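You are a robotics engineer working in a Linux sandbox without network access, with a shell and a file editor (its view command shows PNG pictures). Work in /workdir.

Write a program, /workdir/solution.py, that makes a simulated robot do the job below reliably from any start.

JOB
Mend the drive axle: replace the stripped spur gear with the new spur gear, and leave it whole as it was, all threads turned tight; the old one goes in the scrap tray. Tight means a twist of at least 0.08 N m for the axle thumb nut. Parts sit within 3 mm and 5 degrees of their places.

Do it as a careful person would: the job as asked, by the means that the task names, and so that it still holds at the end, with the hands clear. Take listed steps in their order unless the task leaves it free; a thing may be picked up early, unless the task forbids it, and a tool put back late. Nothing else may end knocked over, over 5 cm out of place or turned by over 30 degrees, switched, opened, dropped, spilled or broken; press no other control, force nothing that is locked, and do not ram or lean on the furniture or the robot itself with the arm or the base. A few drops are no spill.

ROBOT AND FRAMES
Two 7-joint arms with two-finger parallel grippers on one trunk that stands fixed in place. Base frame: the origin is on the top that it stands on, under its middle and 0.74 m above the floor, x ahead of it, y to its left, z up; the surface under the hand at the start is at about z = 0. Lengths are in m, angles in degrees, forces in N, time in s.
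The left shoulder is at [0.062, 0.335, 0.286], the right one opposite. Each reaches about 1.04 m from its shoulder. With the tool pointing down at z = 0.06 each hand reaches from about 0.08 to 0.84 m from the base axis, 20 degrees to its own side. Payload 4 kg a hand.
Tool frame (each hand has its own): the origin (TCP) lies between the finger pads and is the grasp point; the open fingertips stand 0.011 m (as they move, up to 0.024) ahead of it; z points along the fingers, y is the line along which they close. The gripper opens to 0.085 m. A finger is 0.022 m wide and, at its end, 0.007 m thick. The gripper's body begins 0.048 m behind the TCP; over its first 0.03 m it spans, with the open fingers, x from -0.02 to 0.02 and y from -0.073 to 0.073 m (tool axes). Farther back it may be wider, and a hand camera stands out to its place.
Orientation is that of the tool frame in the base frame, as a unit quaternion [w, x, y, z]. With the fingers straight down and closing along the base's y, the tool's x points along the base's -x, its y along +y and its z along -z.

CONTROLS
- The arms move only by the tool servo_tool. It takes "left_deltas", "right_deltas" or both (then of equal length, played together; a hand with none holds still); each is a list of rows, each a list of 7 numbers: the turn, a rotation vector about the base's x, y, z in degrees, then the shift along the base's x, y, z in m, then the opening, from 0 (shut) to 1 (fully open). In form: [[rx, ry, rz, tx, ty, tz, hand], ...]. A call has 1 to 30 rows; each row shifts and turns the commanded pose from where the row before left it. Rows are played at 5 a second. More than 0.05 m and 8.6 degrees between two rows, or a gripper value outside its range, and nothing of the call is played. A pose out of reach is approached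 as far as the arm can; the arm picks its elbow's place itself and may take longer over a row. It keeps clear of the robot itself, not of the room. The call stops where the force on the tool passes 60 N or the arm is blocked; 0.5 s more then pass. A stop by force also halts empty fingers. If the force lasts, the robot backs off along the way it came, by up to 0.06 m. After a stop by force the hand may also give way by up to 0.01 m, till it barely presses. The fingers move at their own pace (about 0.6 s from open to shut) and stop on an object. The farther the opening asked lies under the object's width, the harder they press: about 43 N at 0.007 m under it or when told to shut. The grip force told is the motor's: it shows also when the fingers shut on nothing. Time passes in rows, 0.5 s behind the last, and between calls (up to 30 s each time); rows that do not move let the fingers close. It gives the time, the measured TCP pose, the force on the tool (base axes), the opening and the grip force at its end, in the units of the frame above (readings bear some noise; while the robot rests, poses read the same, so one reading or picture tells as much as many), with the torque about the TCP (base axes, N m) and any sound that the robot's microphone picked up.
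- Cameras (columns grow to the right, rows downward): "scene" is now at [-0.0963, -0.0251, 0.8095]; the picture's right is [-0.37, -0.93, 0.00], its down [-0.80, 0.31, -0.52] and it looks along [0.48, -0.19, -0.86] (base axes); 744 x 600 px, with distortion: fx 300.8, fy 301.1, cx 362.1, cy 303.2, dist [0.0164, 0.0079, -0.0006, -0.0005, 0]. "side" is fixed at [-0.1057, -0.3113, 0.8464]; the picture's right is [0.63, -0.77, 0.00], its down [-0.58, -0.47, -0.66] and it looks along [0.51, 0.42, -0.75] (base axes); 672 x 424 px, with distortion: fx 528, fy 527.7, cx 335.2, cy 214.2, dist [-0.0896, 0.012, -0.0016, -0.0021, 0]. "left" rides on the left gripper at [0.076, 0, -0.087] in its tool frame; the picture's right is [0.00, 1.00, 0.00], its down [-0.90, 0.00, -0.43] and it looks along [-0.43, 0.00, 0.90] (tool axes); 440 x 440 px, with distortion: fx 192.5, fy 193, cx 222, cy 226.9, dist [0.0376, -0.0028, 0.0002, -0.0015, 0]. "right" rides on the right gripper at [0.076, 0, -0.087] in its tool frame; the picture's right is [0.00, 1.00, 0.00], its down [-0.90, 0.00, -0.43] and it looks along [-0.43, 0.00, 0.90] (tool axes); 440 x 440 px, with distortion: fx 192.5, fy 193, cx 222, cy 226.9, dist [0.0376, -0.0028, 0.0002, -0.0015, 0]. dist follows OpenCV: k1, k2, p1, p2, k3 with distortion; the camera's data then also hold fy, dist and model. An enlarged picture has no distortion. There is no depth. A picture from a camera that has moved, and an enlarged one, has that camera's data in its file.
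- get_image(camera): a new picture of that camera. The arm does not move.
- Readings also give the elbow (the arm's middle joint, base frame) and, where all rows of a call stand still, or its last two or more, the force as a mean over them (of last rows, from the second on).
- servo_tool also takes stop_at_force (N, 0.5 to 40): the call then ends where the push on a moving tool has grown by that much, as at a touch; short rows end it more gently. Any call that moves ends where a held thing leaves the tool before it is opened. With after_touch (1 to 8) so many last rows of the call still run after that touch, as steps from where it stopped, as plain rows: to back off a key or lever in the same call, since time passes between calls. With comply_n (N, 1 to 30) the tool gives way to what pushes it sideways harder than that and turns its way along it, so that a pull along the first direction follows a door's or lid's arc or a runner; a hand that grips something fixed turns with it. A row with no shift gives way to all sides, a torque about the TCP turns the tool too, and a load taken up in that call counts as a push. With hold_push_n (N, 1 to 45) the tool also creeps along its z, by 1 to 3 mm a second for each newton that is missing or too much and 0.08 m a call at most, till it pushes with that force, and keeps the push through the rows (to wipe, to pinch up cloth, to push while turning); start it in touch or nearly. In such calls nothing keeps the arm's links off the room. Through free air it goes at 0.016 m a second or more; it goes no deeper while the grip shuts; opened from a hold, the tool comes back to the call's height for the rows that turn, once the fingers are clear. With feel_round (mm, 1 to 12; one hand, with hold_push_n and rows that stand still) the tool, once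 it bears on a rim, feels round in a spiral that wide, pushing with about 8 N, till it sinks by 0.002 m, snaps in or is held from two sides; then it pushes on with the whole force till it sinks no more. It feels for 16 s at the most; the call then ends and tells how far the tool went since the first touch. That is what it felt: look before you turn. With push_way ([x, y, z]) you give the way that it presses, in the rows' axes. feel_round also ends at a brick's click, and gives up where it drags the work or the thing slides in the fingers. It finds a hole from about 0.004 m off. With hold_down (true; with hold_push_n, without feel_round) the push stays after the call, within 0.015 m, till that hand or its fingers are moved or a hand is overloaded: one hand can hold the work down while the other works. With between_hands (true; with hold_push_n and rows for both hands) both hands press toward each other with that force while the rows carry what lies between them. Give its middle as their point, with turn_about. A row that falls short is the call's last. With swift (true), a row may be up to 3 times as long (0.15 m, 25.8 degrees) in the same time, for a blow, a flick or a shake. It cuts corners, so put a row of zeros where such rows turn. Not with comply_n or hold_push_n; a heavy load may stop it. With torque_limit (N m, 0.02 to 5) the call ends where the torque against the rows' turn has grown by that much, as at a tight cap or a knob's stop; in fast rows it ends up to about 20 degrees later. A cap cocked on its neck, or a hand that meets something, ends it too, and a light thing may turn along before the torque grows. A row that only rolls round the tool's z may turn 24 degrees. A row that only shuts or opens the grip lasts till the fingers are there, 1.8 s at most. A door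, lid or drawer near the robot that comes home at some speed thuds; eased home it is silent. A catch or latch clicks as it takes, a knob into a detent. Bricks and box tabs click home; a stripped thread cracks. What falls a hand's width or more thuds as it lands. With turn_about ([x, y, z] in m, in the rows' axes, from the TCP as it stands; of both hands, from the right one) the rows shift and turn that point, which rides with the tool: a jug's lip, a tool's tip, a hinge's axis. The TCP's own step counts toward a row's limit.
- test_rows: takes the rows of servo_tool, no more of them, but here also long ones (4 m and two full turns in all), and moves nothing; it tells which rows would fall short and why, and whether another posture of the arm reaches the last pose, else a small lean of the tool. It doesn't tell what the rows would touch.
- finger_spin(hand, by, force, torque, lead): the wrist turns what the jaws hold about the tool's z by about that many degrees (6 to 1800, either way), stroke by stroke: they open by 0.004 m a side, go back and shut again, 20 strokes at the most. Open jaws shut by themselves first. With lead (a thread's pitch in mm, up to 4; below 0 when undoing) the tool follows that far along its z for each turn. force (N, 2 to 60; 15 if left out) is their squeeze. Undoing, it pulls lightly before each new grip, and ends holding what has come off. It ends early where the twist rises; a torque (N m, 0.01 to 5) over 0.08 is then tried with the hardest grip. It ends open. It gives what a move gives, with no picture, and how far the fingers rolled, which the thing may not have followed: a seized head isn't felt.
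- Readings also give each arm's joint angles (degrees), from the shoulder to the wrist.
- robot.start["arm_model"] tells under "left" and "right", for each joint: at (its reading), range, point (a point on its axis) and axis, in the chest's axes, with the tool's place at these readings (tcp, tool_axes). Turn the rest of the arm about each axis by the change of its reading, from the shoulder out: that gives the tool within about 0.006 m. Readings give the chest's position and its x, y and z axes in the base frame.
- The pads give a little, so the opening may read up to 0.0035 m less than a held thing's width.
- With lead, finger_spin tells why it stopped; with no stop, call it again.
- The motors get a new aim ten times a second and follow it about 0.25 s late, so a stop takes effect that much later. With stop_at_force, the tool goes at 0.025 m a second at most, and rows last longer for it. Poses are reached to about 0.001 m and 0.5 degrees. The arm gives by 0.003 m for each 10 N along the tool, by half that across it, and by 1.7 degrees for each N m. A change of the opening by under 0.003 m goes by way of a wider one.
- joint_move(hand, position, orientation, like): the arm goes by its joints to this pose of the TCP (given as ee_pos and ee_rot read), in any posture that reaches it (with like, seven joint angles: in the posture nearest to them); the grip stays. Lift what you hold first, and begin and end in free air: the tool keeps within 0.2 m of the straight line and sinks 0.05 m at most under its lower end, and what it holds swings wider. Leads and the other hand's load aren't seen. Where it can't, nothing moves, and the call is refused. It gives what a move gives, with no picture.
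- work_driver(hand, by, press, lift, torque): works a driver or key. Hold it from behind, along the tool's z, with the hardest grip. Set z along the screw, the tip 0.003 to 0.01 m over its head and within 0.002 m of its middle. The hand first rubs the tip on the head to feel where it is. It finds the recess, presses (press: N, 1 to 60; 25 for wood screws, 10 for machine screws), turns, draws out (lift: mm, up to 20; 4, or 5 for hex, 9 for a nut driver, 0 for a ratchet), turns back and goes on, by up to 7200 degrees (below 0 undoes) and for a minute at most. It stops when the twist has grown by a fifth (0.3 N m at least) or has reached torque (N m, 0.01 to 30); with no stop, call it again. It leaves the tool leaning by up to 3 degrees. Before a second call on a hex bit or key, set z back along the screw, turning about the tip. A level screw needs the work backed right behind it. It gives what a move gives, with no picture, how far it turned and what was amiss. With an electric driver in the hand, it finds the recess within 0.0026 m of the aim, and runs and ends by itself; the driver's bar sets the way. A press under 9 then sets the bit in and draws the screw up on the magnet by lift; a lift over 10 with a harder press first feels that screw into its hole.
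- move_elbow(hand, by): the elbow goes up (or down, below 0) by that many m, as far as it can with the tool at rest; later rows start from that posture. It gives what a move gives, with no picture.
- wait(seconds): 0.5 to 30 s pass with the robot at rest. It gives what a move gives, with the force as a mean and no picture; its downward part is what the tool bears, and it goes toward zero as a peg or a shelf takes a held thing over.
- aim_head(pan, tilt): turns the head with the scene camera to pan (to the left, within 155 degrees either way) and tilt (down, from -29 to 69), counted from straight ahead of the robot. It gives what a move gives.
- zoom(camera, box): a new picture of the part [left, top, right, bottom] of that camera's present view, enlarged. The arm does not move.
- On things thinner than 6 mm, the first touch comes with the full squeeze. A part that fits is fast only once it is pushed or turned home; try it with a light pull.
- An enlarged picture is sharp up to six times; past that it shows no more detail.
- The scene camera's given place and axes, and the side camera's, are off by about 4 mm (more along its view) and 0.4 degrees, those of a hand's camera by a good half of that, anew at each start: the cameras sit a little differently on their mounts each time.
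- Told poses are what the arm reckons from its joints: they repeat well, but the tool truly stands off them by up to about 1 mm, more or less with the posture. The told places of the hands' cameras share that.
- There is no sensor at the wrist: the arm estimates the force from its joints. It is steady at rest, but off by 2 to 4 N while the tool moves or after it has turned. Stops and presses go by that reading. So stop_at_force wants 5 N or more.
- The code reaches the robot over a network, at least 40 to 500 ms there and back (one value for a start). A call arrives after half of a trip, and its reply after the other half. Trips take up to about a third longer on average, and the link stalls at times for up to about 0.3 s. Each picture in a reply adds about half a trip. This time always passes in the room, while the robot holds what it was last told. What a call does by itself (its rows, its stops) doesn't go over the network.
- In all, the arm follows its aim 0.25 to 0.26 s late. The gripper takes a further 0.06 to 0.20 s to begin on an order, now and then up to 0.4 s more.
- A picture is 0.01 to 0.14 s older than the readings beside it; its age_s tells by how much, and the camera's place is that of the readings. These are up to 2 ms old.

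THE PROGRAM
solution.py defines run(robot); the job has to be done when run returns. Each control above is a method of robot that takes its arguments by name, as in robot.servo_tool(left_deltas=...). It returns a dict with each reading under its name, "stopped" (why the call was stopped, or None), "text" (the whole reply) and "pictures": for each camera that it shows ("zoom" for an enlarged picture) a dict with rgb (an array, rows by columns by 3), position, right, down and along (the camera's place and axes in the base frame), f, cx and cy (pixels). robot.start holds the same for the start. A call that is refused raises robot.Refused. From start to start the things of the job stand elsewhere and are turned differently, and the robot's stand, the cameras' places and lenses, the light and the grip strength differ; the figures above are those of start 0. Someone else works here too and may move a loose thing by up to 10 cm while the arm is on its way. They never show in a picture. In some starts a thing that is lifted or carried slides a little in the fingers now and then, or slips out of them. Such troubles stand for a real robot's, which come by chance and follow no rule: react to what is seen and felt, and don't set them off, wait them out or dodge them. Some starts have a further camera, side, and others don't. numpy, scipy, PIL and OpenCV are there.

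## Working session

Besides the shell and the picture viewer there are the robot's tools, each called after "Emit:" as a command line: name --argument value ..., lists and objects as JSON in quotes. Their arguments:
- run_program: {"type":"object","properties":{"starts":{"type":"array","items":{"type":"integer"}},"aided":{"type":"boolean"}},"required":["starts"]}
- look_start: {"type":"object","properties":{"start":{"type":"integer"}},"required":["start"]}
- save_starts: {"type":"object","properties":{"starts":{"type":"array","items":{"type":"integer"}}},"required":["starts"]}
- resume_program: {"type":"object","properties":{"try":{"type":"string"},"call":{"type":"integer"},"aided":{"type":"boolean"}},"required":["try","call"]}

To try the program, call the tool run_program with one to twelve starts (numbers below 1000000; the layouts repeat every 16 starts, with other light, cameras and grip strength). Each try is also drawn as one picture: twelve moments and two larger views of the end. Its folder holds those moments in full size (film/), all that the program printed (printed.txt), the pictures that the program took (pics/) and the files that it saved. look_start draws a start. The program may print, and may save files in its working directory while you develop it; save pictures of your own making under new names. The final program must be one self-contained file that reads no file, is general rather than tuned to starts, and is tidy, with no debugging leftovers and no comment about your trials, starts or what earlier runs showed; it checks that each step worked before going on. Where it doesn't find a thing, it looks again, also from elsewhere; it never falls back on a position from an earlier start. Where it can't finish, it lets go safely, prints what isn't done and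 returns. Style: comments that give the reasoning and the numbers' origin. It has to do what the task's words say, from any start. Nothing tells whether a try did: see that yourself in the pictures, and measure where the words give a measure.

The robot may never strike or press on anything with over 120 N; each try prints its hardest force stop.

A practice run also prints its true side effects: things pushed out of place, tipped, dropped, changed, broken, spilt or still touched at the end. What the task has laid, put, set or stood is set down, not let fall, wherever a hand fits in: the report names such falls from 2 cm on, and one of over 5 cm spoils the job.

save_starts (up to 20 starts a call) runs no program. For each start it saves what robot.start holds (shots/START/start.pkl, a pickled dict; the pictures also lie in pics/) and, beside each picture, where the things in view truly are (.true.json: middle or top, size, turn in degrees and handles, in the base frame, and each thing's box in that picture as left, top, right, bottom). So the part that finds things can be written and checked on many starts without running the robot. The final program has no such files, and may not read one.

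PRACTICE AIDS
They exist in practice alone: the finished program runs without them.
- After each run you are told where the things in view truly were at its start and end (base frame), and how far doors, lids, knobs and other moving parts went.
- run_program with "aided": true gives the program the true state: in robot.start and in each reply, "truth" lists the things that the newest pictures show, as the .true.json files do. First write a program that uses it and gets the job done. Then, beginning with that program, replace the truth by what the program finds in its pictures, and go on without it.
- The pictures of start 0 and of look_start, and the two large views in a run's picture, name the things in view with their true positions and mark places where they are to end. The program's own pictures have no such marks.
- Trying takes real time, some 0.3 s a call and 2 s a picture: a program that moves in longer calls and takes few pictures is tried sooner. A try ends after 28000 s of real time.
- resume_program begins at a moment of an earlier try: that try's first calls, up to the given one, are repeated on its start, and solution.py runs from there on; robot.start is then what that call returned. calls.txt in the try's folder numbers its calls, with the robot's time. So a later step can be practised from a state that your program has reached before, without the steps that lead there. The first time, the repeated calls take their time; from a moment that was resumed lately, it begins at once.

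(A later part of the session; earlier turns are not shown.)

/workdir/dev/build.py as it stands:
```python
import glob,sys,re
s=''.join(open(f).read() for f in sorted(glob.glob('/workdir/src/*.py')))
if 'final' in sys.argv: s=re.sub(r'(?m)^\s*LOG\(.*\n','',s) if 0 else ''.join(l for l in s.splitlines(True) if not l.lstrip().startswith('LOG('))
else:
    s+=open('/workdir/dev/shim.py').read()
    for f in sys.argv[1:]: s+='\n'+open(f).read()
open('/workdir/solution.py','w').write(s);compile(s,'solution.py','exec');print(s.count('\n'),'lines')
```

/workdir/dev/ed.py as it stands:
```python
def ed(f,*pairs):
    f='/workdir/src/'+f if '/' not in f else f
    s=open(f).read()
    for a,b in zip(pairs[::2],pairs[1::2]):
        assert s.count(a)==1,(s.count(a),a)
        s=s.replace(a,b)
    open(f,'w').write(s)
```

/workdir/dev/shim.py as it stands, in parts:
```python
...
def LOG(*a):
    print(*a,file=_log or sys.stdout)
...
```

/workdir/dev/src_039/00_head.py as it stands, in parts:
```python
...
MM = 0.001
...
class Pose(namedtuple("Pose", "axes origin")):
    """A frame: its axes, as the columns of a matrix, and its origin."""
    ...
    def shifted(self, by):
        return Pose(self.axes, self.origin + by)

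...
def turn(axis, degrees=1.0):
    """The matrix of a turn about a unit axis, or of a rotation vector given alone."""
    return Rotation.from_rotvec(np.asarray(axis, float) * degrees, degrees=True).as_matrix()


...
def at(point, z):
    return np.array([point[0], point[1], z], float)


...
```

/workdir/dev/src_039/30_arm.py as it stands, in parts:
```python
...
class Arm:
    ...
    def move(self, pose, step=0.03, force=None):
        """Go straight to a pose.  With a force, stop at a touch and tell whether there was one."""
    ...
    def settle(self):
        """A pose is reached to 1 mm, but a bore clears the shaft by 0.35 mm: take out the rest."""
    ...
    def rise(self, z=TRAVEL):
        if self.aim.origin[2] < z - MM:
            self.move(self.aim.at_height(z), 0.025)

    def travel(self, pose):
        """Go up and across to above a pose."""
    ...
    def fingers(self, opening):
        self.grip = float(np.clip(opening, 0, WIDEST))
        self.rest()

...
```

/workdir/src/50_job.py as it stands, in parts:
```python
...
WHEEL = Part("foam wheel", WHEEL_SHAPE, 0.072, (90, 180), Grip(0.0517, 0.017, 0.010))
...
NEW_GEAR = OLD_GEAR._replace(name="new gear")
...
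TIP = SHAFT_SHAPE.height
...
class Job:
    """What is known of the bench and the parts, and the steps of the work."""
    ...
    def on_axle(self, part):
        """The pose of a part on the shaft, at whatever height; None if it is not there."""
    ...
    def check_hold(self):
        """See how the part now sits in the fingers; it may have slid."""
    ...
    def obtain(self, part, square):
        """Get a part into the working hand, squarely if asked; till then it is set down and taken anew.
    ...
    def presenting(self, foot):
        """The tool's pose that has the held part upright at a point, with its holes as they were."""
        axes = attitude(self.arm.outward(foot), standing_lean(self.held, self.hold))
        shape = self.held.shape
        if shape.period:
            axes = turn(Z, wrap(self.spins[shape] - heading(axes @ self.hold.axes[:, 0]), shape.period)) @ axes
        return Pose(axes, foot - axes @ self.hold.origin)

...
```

```bash
cd /workdir && python - <<'E'
exec(open('/workdir/dev/ed.py').read())
ed('50_job.py','''        if shape.period:
            axes = turn''','''        if shape.period and shape in self.spins:
            axes = turn''')
E
cat dev/probe_stage.py; grep "shelf\|on_axle \|PRINT\|TRUE strip" runs/042_start17/log.txt | head -5;
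```

```text
import random
_steps3=Job.steps
def _get(j,part,lean,arm=None):
    a=j.use(arm or j.worker)
    if j.held is None:
        pose=j.loose[part];j.survey(pose.place(part.shape.hull));j.bench.clear(pose.origin,0.04)
        c=j.robot.truth[{NUT:'axle thumb nut',NEW_GEAR:'new spur gear'}.get(part,part.name)][0];pose=Pose(UPRIGHT,at(c,0))
        tool=j.choose([(0,[grasp(part.grip,pose,a.outward(pose.origin)+t,lean,part.grip.waist-part.grip.depth)]) for t in TWISTS],part.grip.width+PLAY)
        a.fingers(part.grip.width+PLAY);a.travel(tool);j.reach_down(tool,part.shape.height+4*MM);j.grip(part,pose,part.grip);a.rise()
    return a
def _let(j,part,tool):
    a=j.arm;a.travel(tool);a.move(tool,5*MM,12);w=a.opening;a.fingers(w+0.004);a.fingers(w+0.008);j.held=None;a.rise();j.lost_at=j.axle;LOG('DROPPED',part.name,((tool.origin-j.axle.origin)/MM).round())
def _flip(j,part):
    _get(j,part,-40)
    _let(j,part,j.choose([(c,[j.laying(part,j.hold,spot,t,66).shifted(0.012*Z)]) for c,spot in j.free_spots(0.04,8) for t in TWISTS],0.06))
def _wall(j,part):
    j.obtain(part,True);a=j.arm;j.survey();P=[]
    for _ in range(40):
        k=random.randrange(4);n=turn(Z,90*k)@X;t=turn(Z,90*k)@Y
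        p=j.tray.place(n*(TRAY_SIZE[k%2]/2+0.016)+t*random.uniform(-.045,.045));b=heading(j.tray.axes@n)
        tool=j.laying(part,j.hold,at(p,0.016),wrap(b-a.outward(p)),-40)
        P.append((random.random()*10,[tool]))
    _let(j,part,j.choose(P,0.024))
def _behind(j,part):
    j.obtain(part,True);a=j.arm;P=[]
    for _ in range(20):
        b=heading(j.axle.origin+0.1*X)+random.uniform(-20,20);p=at(j.axle.origin+turn(Z,b)@X*random.uniform(0.043,0.05),PLATE+0.004)
        P.append(j.laying(part,j.hold,p,wrap(b-a.outward(p)),-14))
    _let(j,part,next(filter(a.reaches,P)))
def _plate(j,part):
    j.obtain(part,True);a=j.arm;lean=random.choice([-12,-35,-40])
    P=[]
    for _ in range(20):
        b=random.uniform(0,360);p=at(j.axle.origin+turn(Z,b)@X*random.uniform(0.04,0.052),PLATE+0.004)
        P.append(j.laying(part,j.hold,p,wrap(b-a.outward(p)),lean))
    _let(j,part,next(filter(a.reaches,P)))
def _gap(j,part):
    a=_get(j,part,-40,j.arms[1]);k=45*(abs(j.axle.origin[0]-0.175)<0.02)
    P=[j.axle.origin+turn(Z,k)@np.array([random.uniform(0.0,0.24),-0.335+random.uniform(-.004,.004),0]) for _ in range(5)]
    _let(j,part,next(filter(a.reaches,(j.laying(part,j.hold,p,random.uniform(-100,100),10) for p in P*4))))
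def _right(j,part): j.obtain(part,True);j.set_aside(part)
def _steps4(j):
    out=_steps3(j)[:4]
    for f,p in ((_behind,CONE),(_wall,CONE),(_wall,NUT),(_behind,NUT),(_wall,CONE)):
        out+=[('stage '+p.name,f,j,p),('right '+p.name,_right,j,p)]
    return out
Job.steps=_steps4
      TRUE stripped spur gear [0.276, -0.068, 0.125] -94.0 39
on_axle stripped gear 0.19 [-0.47  0.89 -4.42] -1.75
shelf stripped gear 0.11425 0.86 (array([-0.03,  0.87, 14.18]), 40)
      TRUE stripped spur gear [0.277, -0.068, 0.164] -94.0 39
      TRUE stripped spur gear [0.277, -0.068, 0.163] -94.0 39
```

```bash
cd /workdir && cat > dev/probe_tip.py <<'E'
import random
_steps3=Job.steps
def _hang(j,part):
    a=j.worker
    for _ in range(6 if part is WHEEL else 1):
        j.obtain(part,True);j.check_hold()
        foot=at(j.axle.origin,TIP+(0.006 if part is WHEEL else 0.0005))
        t=j.presenting(foot)
        if part is WHEEL: t=t.shifted(np.array([random.uniform(-2,2),random.uniform(-2,2),0])*MM)
        else:
            R=turn(t.axes[:,1],random.uniform(28,40));t=Pose(R@t.axes,foot+R@(t.origin-foot))
        a.travel(t);a.move(t,5*MM,12);a.settle();w=a.opening;a.fingers(w+0.004);a.fingers(w+0.012);j.held=None;a.rise();j.lost_at=j.axle;LOG('DROPPED',part.name)
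        if part is WHEEL and j.on_axle(part) is None: break
def _steps4(j):
    s=_steps3(j);out=s[:2]
    for st in s[2:]:
        if st[0].startswith('take off') or st[2] is NEW_GEAR: out.append(('stage '+st[2].name,_hang,j,st[2]))
        out.append(st)
    return out
Job.steps=_steps4
E
python dev/build.py dev/probe_tip.py
```

```text
1837 lines
```

Emit:
run_program --starts '[26,2,14,21]' --aided true

```text
start 26: the program ran to its end; ended at 1551 s after 847 calls; force stops 0; side effects: none; picture: runs/043_start26/film.png
truly, at the start (base frame, m): new spur gear middle [0.256, -0.064, 0.005], turned -128.0 degrees; foam wheel middle [0.377, -0.07, 0.089], turned -90.0 degrees; thrust cone middle [0.377, -0.07, 0.109], turned -90.0 degrees; axle thumb nut middle [0.377, -0.07, 0.122], turned -90.0 degrees; stripped spur gear middle [0.377, -0.07, 0.055], turned -90.0 degrees; scrap top [0.397, 0.095, 0.004], turned -87.0 degrees; scrap tray middle [0.397, 0.095, 0.013], turned -87.0 degrees; drive axle leaflet middle [0.604, -0.051, 0.133], turned -82.0 degrees; upper wishbone middle [0.38, 0.296, 0.004], turned -94.0 degrees; lower wishbone middle [0.293, 0.326, 0.023], turned -87.0 degrees
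truly, at the end (base frame, m): new spur gear middle [0.377, -0.07, 0.055], turned 179.0 degrees; foam wheel middle [0.377, -0.07, 0.089], turned -91.0 degrees; thrust cone middle [0.377, -0.07, 0.109], turned -50.0 degrees; axle thumb nut middle [0.377, -0.07, 0.122], turned 138.0 degrees; stripped spur gear middle [0.398, 0.098, 0.009], turned -73.0 degrees; scrap top [0.398, 0.097, 0.004], turned -88.0 degrees; scrap tray middle [0.398, 0.097, 0.013], turned -88.0 degrees; upper wishbone middle [0.38, 0.296, 0.004], turned -94.0 degrees; lower wishbone middle [0.293, 0.326, 0.023], turned -87.0 degrees; cross brace middle [0.462, 0.32, 0.004], turned -85.0 degrees; right steering block middle [0.378, 0.386, 0.009], turned -95.0 degrees; drive axle leaflet middle [0.604, -0.051, 0.133], turned -82.0 degrees; riser block middle [0.292, 0.41, 0.004], turned -86.0 degrees; kingpin spring middle [0.452, 0.395, 0.006], turned -90.0 degrees; bumper plate middle [0.514, 0.355, 0.004], turned -93.0 degrees; thumb nut middle [0.277, 0.465, 0.006], turned -90.0 degrees
Trying again: something is in the fingers' way.
The axle is mended and the stripped gear lies in the scrap tray.

start 2: the program ran to its end; ended at 1480 s after 783 calls; force stops 0; side effects: none; picture: runs/043_start2/film.png
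truly, at the start (base frame, m): new spur gear middle [0.282, -0.051, 0.005], turned -91.0 degrees; foam wheel middle [0.277, -0.12, 0.089], turned -90.0 degrees; thrust cone middle [0.277, -0.12, 0.109], turned -90.0 degrees; axle thumb nut middle [0.277, -0.12, 0.122], turned -90.0 degrees; stripped spur gear middle [0.277, -0.12, 0.055], turned -90.0 degrees; scrap top [0.28, -0.235, 0.004], turned -19.0 degrees; drive axle leaflet middle [0.508, 0.003, 0.133], turned -85.0 degrees; scrap tray middle [0.28, -0.235, 0.013], turned -19.0 degrees
truly, at the end (base frame, m): new spur gear middle [0.277, -0.12, 0.055], turned -99.0 degrees; foam wheel middle [0.277, -0.119, 0.089], turned -91.0 degrees; thrust cone middle [0.277, -0.12, 0.109], turned -105.0 degrees; axle thumb nut middle [0.277, -0.12, 0.122], turned -37.0 degrees; stripped spur gear middle [0.28, -0.235, 0.009], turned -95.0 degrees; scrap top [0.28, -0.235, 0.004], turned -19.0 degrees; scrap tray middle [0.28, -0.235, 0.013], turned -19.0 degrees; drive axle leaflet middle [0.508, 0.003, 0.133], turned -85.0 degrees
The axle is mended and the stripped gear lies in the scrap tray.

start 14: the program ran to its end; ended at 367 s after 122 calls; force stops 0; side effects: none; picture: runs/043_start14/film.png
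truly, at the start (base frame, m): new spur gear middle [0.317, -0.078, 0.005], turned -38.0 degrees; foam wheel middle [0.175, 0.005, 0.089], turned -45.0 degrees; thrust cone middle [0.175, 0.005, 0.109], turned -45.0 degrees; axle thumb nut middle [0.175, 0.005, 0.122], turned -45.0 degrees; stripped spur gear middle [0.175, 0.005, 0.055], turned -45.0 degrees; scrap top [0.124, -0.085, 0.004], turned 37.0 degrees; drive axle leaflet middle [0.34, 0.172, 0.133], turned -44.0 degrees; blue pit towel middle [0.585, -0.386, 0.021], its own corners [[0.533, -0.385, 0.001], [0.574, -0.498, 0.002], [0.695, -0.284, 0.001], [0.517, -0.302, 0.001]], 26% lying open; folded club t-shirt middle [0.362, -0.547, 0.031], turned -44.0 degrees; folded club t-shirt middle [0.361, -0.542, 0.01], turned -46.0 degrees
truly, at the end (base frame, m): new spur gear middle [0.317, -0.078, 0.005], turned -38.0 degrees; foam wheel middle [0.175, 0.005, 0.089], turned -45.0 degrees; thrust cone middle [0.175, 0.005, 0.109], turned -45.0 degrees; axle thumb nut middle [0.266, -0.161, 0.006], turned -157.0 degrees; stripped spur gear middle [0.175, 0.005, 0.055], turned -45.0 degrees; scrap top [0.124, -0.085, 0.004], turned 37.0 degrees; scrap tray middle [0.124, -0.085, 0.013], turned 37.0 degrees; drive axle leaflet middle [0.34, 0.172, 0.133], turned -44.0 degrees
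Trying again: the arm did not get there (stopped in row 6 (left hand): the arm was blocked (forearm on something outside); the commanded pose is now the measured one).
Trying again: the arm did not get there (stopped in row 3 (left hand): the arm was blocked (forearm on something outside); the commanded pose is now the measured one).
Trying again: the arm did not get there (stopped in row 3 (left hand): the arm was blocked (forearm on something outside); the commanded pose is now the measured one).
Trying again: the arm did not get there (stopped in row 2 (left hand): the arm was blocked (forearm on something outside); the commanded pose is now the measured one).
Trying again: the arm did not get there (stopped in row 3 (left hand): the arm was blocked (forearm on something outside); the commanded pose is now the measured one).
Trying again: the arm did not get there (stopped in row 3 (left hand): the arm was blocked (forearm on something outside); the commanded pose is now the measured one).
Trying again: the arm did not get there (stopped in row 2 (left hand): the arm was blocked (forearm on something outside); the commanded pose is now the measured one).
Stopped: the arm did not get there (stopped in row 3 (left hand): the arm was blocked (upper arm on something outside); the commanded pose is now the measured one). Not done: stage thumb nut; take off the thumb nut; stage thrust cone; take off the thrust cone; stage foam wheel; take off the foam wheel; stage drive hub; take off the drive hub; lay the stripped gear in the scrap tray; stage new gear; put on the new gear; put on the drive hub; put on the foam wheel; put on the thrust cone; put on the thumb nut; see that the stripped gear is still in the tray.

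start 21: the program ran to its end; ended at 733 s after 397 calls; force stops 0; side effects: ax cone on the floor; ax nut on the floor; picture: runs/043_start21/film.png
truly, at the start (base frame, m): new spur gear middle [0.436, -0.196, 0.005], turned 55.0 degrees; foam wheel middle [0.377, -0.12, 0.089], turned -90.0 degrees; thrust cone middle [0.377, -0.12, 0.109], turned -90.0 degrees; axle thumb nut middle [0.377, -0.12, 0.122], turned -90.0 degrees; stripped spur gear middle [0.377, -0.12, 0.055], turned -90.0 degrees; scrap top [0.397, 0.045, 0.004], turned -87.0 degrees; drive axle leaflet middle [0.601, -0.053, 0.133], turned -95.0 degrees; scrap tray middle [0.397, 0.045, 0.013], turned -87.0 degrees; upper wishbone middle [0.38, 0.246, 0.004], turned -94.0 degrees; cross brace middle [0.462, 0.27, 0.004], turned -85.0 degrees; bumper plate middle [0.514, 0.305, 0.004], turned -93.0 degrees; lower wishbone middle [0.293, 0.276, 0.023], turned -87.0 degrees
truly, at the end (base frame, m): new spur gear middle [0.436, -0.196, 0.005], turned 55.0 degrees; drive hub middle [0.377, -0.12, 0.07], turned -87.0 degrees; foam wheel middle [0.369, -0.122, 0.129], turned -87.0 degrees; thrust cone middle [-0.152, -0.907, -0.733], turned 111.0 degrees; axle thumb nut middle [-1.114, 1.09, -0.731], turned -57.0 degrees; stripped spur gear middle [0.377, -0.12, 0.055], turned -90.0 degrees; scrap top [0.397, 0.045, 0.004], turned -87.0 degrees; drive axle leaflet middle [0.601, -0.053, 0.133], turned -95.0 degrees; scrap tray middle [0.397, 0.045, 0.013], turned -87.0 degrees
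Trying again: the thumb nut is not to be found within reach.
Trying again: the thumb nut is not to be found within reach.
Trying again: something is in the hand's way.
Trying again: something is in the hand's way.
Trying again: something is in the hand's way.
Trying again: the thumb nut is not to be found within reach.
Trying again: the thumb nut is not to be found within reach.
Stopped: something is in the hand's way. Not done: take off the thumb nut; stage thrust cone; take off the thrust cone; stage foam wheel; take off the foam wheel; stage drive hub; take off the drive hub; lay the stripped gear in the scrap tray; stage new gear; put on the new gear; put on the drive hub; put on the foam wheel; put on the thrust cone; put on the thumb nut; see that the stripped gear is still in the tray.
```

```bash
cd /workdir && awk '/DROPPED/{f=1} f' runs/043_start14/log.txt | cut -c1-190 | head -40; grep -c . runs/043_start14/log.txt; grep -n "PRINT" runs/043_start14/log.txt | head -1;  grep -n -B14 -A12 -m1 "PRINT" runs/043_start14/log.txt | cut -c1-170
```

```text
    a.travel(t);a.move(t,5*MM,12);a.settle();w=a.opening;a.fingers(w+0.004);a.fingers(w+0.012);j.held=None;a.rise();j.lost_at=j.axle;LOG('DROPPED',part.name)
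    ~~~~~~~~^^^
  File "solution.py", line 682, in travel
    self.move(above)
    ~~~~~~~~~^^^^^^^
  File "solution.py", line 640, in move
    self.give_up(stopped)
    ~~~~~~~~~~~~^^^^^^^^^
  File "solution.py", line 600, in give_up
    raise Trouble(f"the arm did not get there ({why})")
<run_path>.Trouble: the arm did not get there (stopped in row 3 (left hand): the arm was blocked (upper arm on something outside); the commanded pose is now the measured one)

  #106 zoom left check_hold
      TRUE axle thumb nut [0.108, -0.007, 0.157] 99.0 15
hold thumb nut 0.66 [-0.93  0.14 24.63] was [-0.68  0.16 24.33] axis [0.04 0.1 ] False
  #107 zoom scene survey
tray 0.69 [126. -86.   0.]
choose left [ 264. -163.   25.] 25.7 [(0, 0, 0.0)] 1
  #109 move t 341.9 [111.5  -6.5 177.5] F [1.1, 1.2, 0.9] o 0.0171 g 48.1 j [ 19  62 -99 113  50  76  38] |  ['the left upper arm leant on something, up to 7 N', 'hardest press of base, trun
  #111 move t 345.6 [ 265.3 -162.   177.2] F [-0.6, 0.8, 0.1] o 0.0171 g 48.4 j [ 37  52 -63  78  46  77 -33] |  ['the left upper arm leant on something, up to 25 N', 'hardest press of base,
  #112 move t 346.7 [ 264.2 -162.3  228. ] F [0.8, 0.8, 0.3] o 0.0171 g 47.9 j [ 37  49 -66  73  44  84 -31] |  ['hardest press of base, trunk or arm so far: 81 N', 'stops so far: 8']
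  #113 take_posture t 350.3 [ 263.9 -162.8  227.6] F [-1.2, 0.8, 0.0] o 0.0171 g 47.2 j [66 34 -2 75  1 71  0] |  ['hardest press of base, trunk or arm so far: 81 N', 'stops so far: 8']
  #114 move t 351.3 [ 265.1 -162.5  178.2] F [0.1, -0.9, 1.4] o 0.0171 g 47.7 j [66 36 -2 80  1 64 -1] |  ['hardest press of base, trunk or arm so far: 81 N', 'stops so far: 8']
  #115 move t 353.0 [ 265.2 -162.9   61.5] F [0.2, 1.1, 0.0] o 0.0171 g 47.8 j [66 46 -2 86  2 48 -1] |  ['hardest press of base, trunk or arm so far: 81 N', 'stops so far: 8']
  #116 move t 357.8 [ 265.3 -162.2   24.9] F [-0.4, 0.5, 1.8] o 0.0171 g 47.9 j [66 49 -2 88  2 44 -2] | stopped in row 21 (left hand): the force on the tool changed by as much as was asked;
  #117 rest t 359.2 [ 265.3 -162.2   24.9] F [-0.1, -0.1, 1.0] o 0.0213 g 0.1 j [66 49 -2 88  2 44 -2] |  ['hardest press of base, trunk or arm so far: 81 N', 'stops so far: 8']
  #118 rest t 360.6 [ 265.3 -162.2   24.8] F [0.0, 0.0, 1.2] o 0.0312 g 0.0 j [66 49 -2 88  2 44 -2] |  ['hardest press of base, trunk or arm so far: 81 N', 'stops so far: 8']
  #119 move t 362.7 [ 264.9 -162.8  179. ] F [-0.3, -0.3, 0.4] o 0.0312 g 0.1 j [66 36 -3 79  2 64 -2] |  ['hardest press of base, trunk or arm so far: 81 N', 'stops so far: 8']
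  #120 rest t 363.7 [ 264.7 -162.6  178.3] F [0.3, -0.1, 0.3] o 0.0312 g 0.1 j [66 37 -3 79  2 64 -2] |  ['hardest press of base, trunk or arm so far: 81 N', 'stops so far: 8']
  #121 rest t 364.9 [ 264.7 -162.6  178.2] F [0.5, -0.2, 0.3] o 0.0381 g 0.1 j [66 37 -3 79  2 64 -2] |  ['hardest press of base, trunk or arm so far: 81 N', 'stops so far: 8']
  #122 move t 366.6 [ 265.3 -162.3  279.9] F [-0.7, 0.4, -0.3] o 0.0381 g 0.0 j [65 32 -4 68  2 80 -1] |  ['hardest press of base, trunk or arm so far: 81 N', 'stops so far: 8']
179
95:PRINT Trying again: the arm did not get there (stopped in row 6 (left hand): the arm was blocked (forearm on something outside); the commanded pose is now the measured one).
81-  #67 settle t 249.8 [175.5   5.  158.5] F [-0.9, -0.6, -0.8] o 0.0315 g 0.1 j [ 67  17  -4 118   2  46  58] |  
82-  #68 move t 251.9 [175.3   4.5 144.6] F [-0.3, -0.5, 0.5] o 0.0315 g 0.1 j [ 67  18  -4 119   2  43  58] |  
83-  #69 settle t 253.1 [175.3   4.5 144.6] F [-0.2, -0.4, -0.1] o 0.0315 g 0.1 j [ 67  18  -4 119   2  43  58] |  
84-  #70 settle t 254.3 [174.3   4.3 144.8] F [0.0, -0.3, 0.3] o 0.0315 g 0.0 j [ 67  18  -4 119   2  43  58] |  
85-  #71 settle t 255.5 [175.3   5.2 144.7] F [0.6, -0.4, -0.2] o 0.0315 g 0.0 j [ 66  18  -4 119   2  43  59] |  
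86-  #72 spin t 301.3 [174.3   4.5 151.6] F [-0.3, 0.3, 0.6] o 0.0171 g 47.3 j [ 119   28   67  120  -33   53 -172] | it has come off its thread and is still held ['finge
87-  #73 rest t 302.4 [174.3   4.6 151.6] F [-0.4, 0.5, 0.8] o 0.0171 g 48.3 j [ 119   28   67  120  -33   53 -172] |  
88-  #74 move t 309.0 [174.1   4.5 157.3] F [0.8, -1.7, -1.0] o 0.0171 g 47.8 j [ 76  17   7 118  -2  45  33] |  
89-  #75 move t 312.6 [174.7   4.6 160.7] F [0.3, 0.7, 1.2] o 0.0171 g 47.8 j [ 55  18 -19 117   8  46 142] |  
90-  #76 zoom left check_hold
91-      TRUE axle thumb nut [0.175, 0.005, 0.141] 49.0 1
92-hold thumb nut 0.65 [-0.32  0.09 23.77] was [ 0.41 -0.2  25.44] axis [ 1.12 -0.45] False
93-  #77 move t 313.8 [174.2   4.4 179. ] F [1.0, -0.2, 0.9] o 0.0171 g 48.1 j [ 54  16 -20 115   7  50 143] |  
94-  #78 move t 319.1 [162.1   3.6 177.5] F [1.2, 1.5, -0.2] o 0.0171 g 47.5 j [  20   64 -103  112   56   88   60] | stopped in row 6 (left hand): the arm was blocked (f
95:PRINT Trying again: the arm did not get there (stopped in row 6 (left hand): the arm was blocked (forearm on something outside); the commanded pose is now the measured
96-  #79 rest t 320.2 [162.    3.7 177.3] F [1.0, 1.5, 0.2] o 0.0171 g 47.9 j [  20   64 -103  112   56   88   60] |  ['hardest press of base, trunk or arm so far: 60 N',
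97-  #80 zoom left check_hold
98-      TRUE axle thumb nut [0.161, 0.004, 0.158] 75.0 7
99-hold thumb nut 0.62 [-1.13  0.16 24.99] was [-0.32  0.09 23.77] axis [-0.7   0.72] False
100-  #81 move t 321.6 [152.2   0.6 176.5] F [1.1, 0.6, 1.3] o 0.0171 g 47.7 j [  20   64 -102  112   55   86   55] | stopped in row 3 (left hand): the arm was blocked (f
101-PRINT Trying again: the arm did not get there (stopped in row 3 (left hand): the arm was blocked (forearm on something outside); the commanded pose is now the measure
102-  #82 rest t 322.7 [152.2   0.6 176.4] F [1.2, 0.8, 1.1] o 0.0171 g 48.2 j [  20   64 -102  112   55   86   55] |  ['the left forearm leant on something, up to 5 N', 
103-  #83 move t 323.7 [151.5   1.  177.6] F [1.7, 1.1, 0.4] o 0.0171 g 47.9 j [  20   64 -102  112   55   87   55] |  ['the left forearm leant on something, up to 13 N',
104-  #84 zoom left check_hold
105-      TRUE axle thumb nut [0.15, 0.002, 0.159] 80.0 9
106-hold thumb nut 0.61 [-1.07  0.17 24.88] was [-1.13  0.16 24.99] axis [-0.02  0.65] False
107-  #86 move t 325.2 [144.9  -0.5 176.1] F [1.7, 2.6, 2.0] o 0.0171 g 48.0 j [  20   64 -102  112   54   85   52] | stopped in row 3 (left hand): the arm was blocked (f
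```

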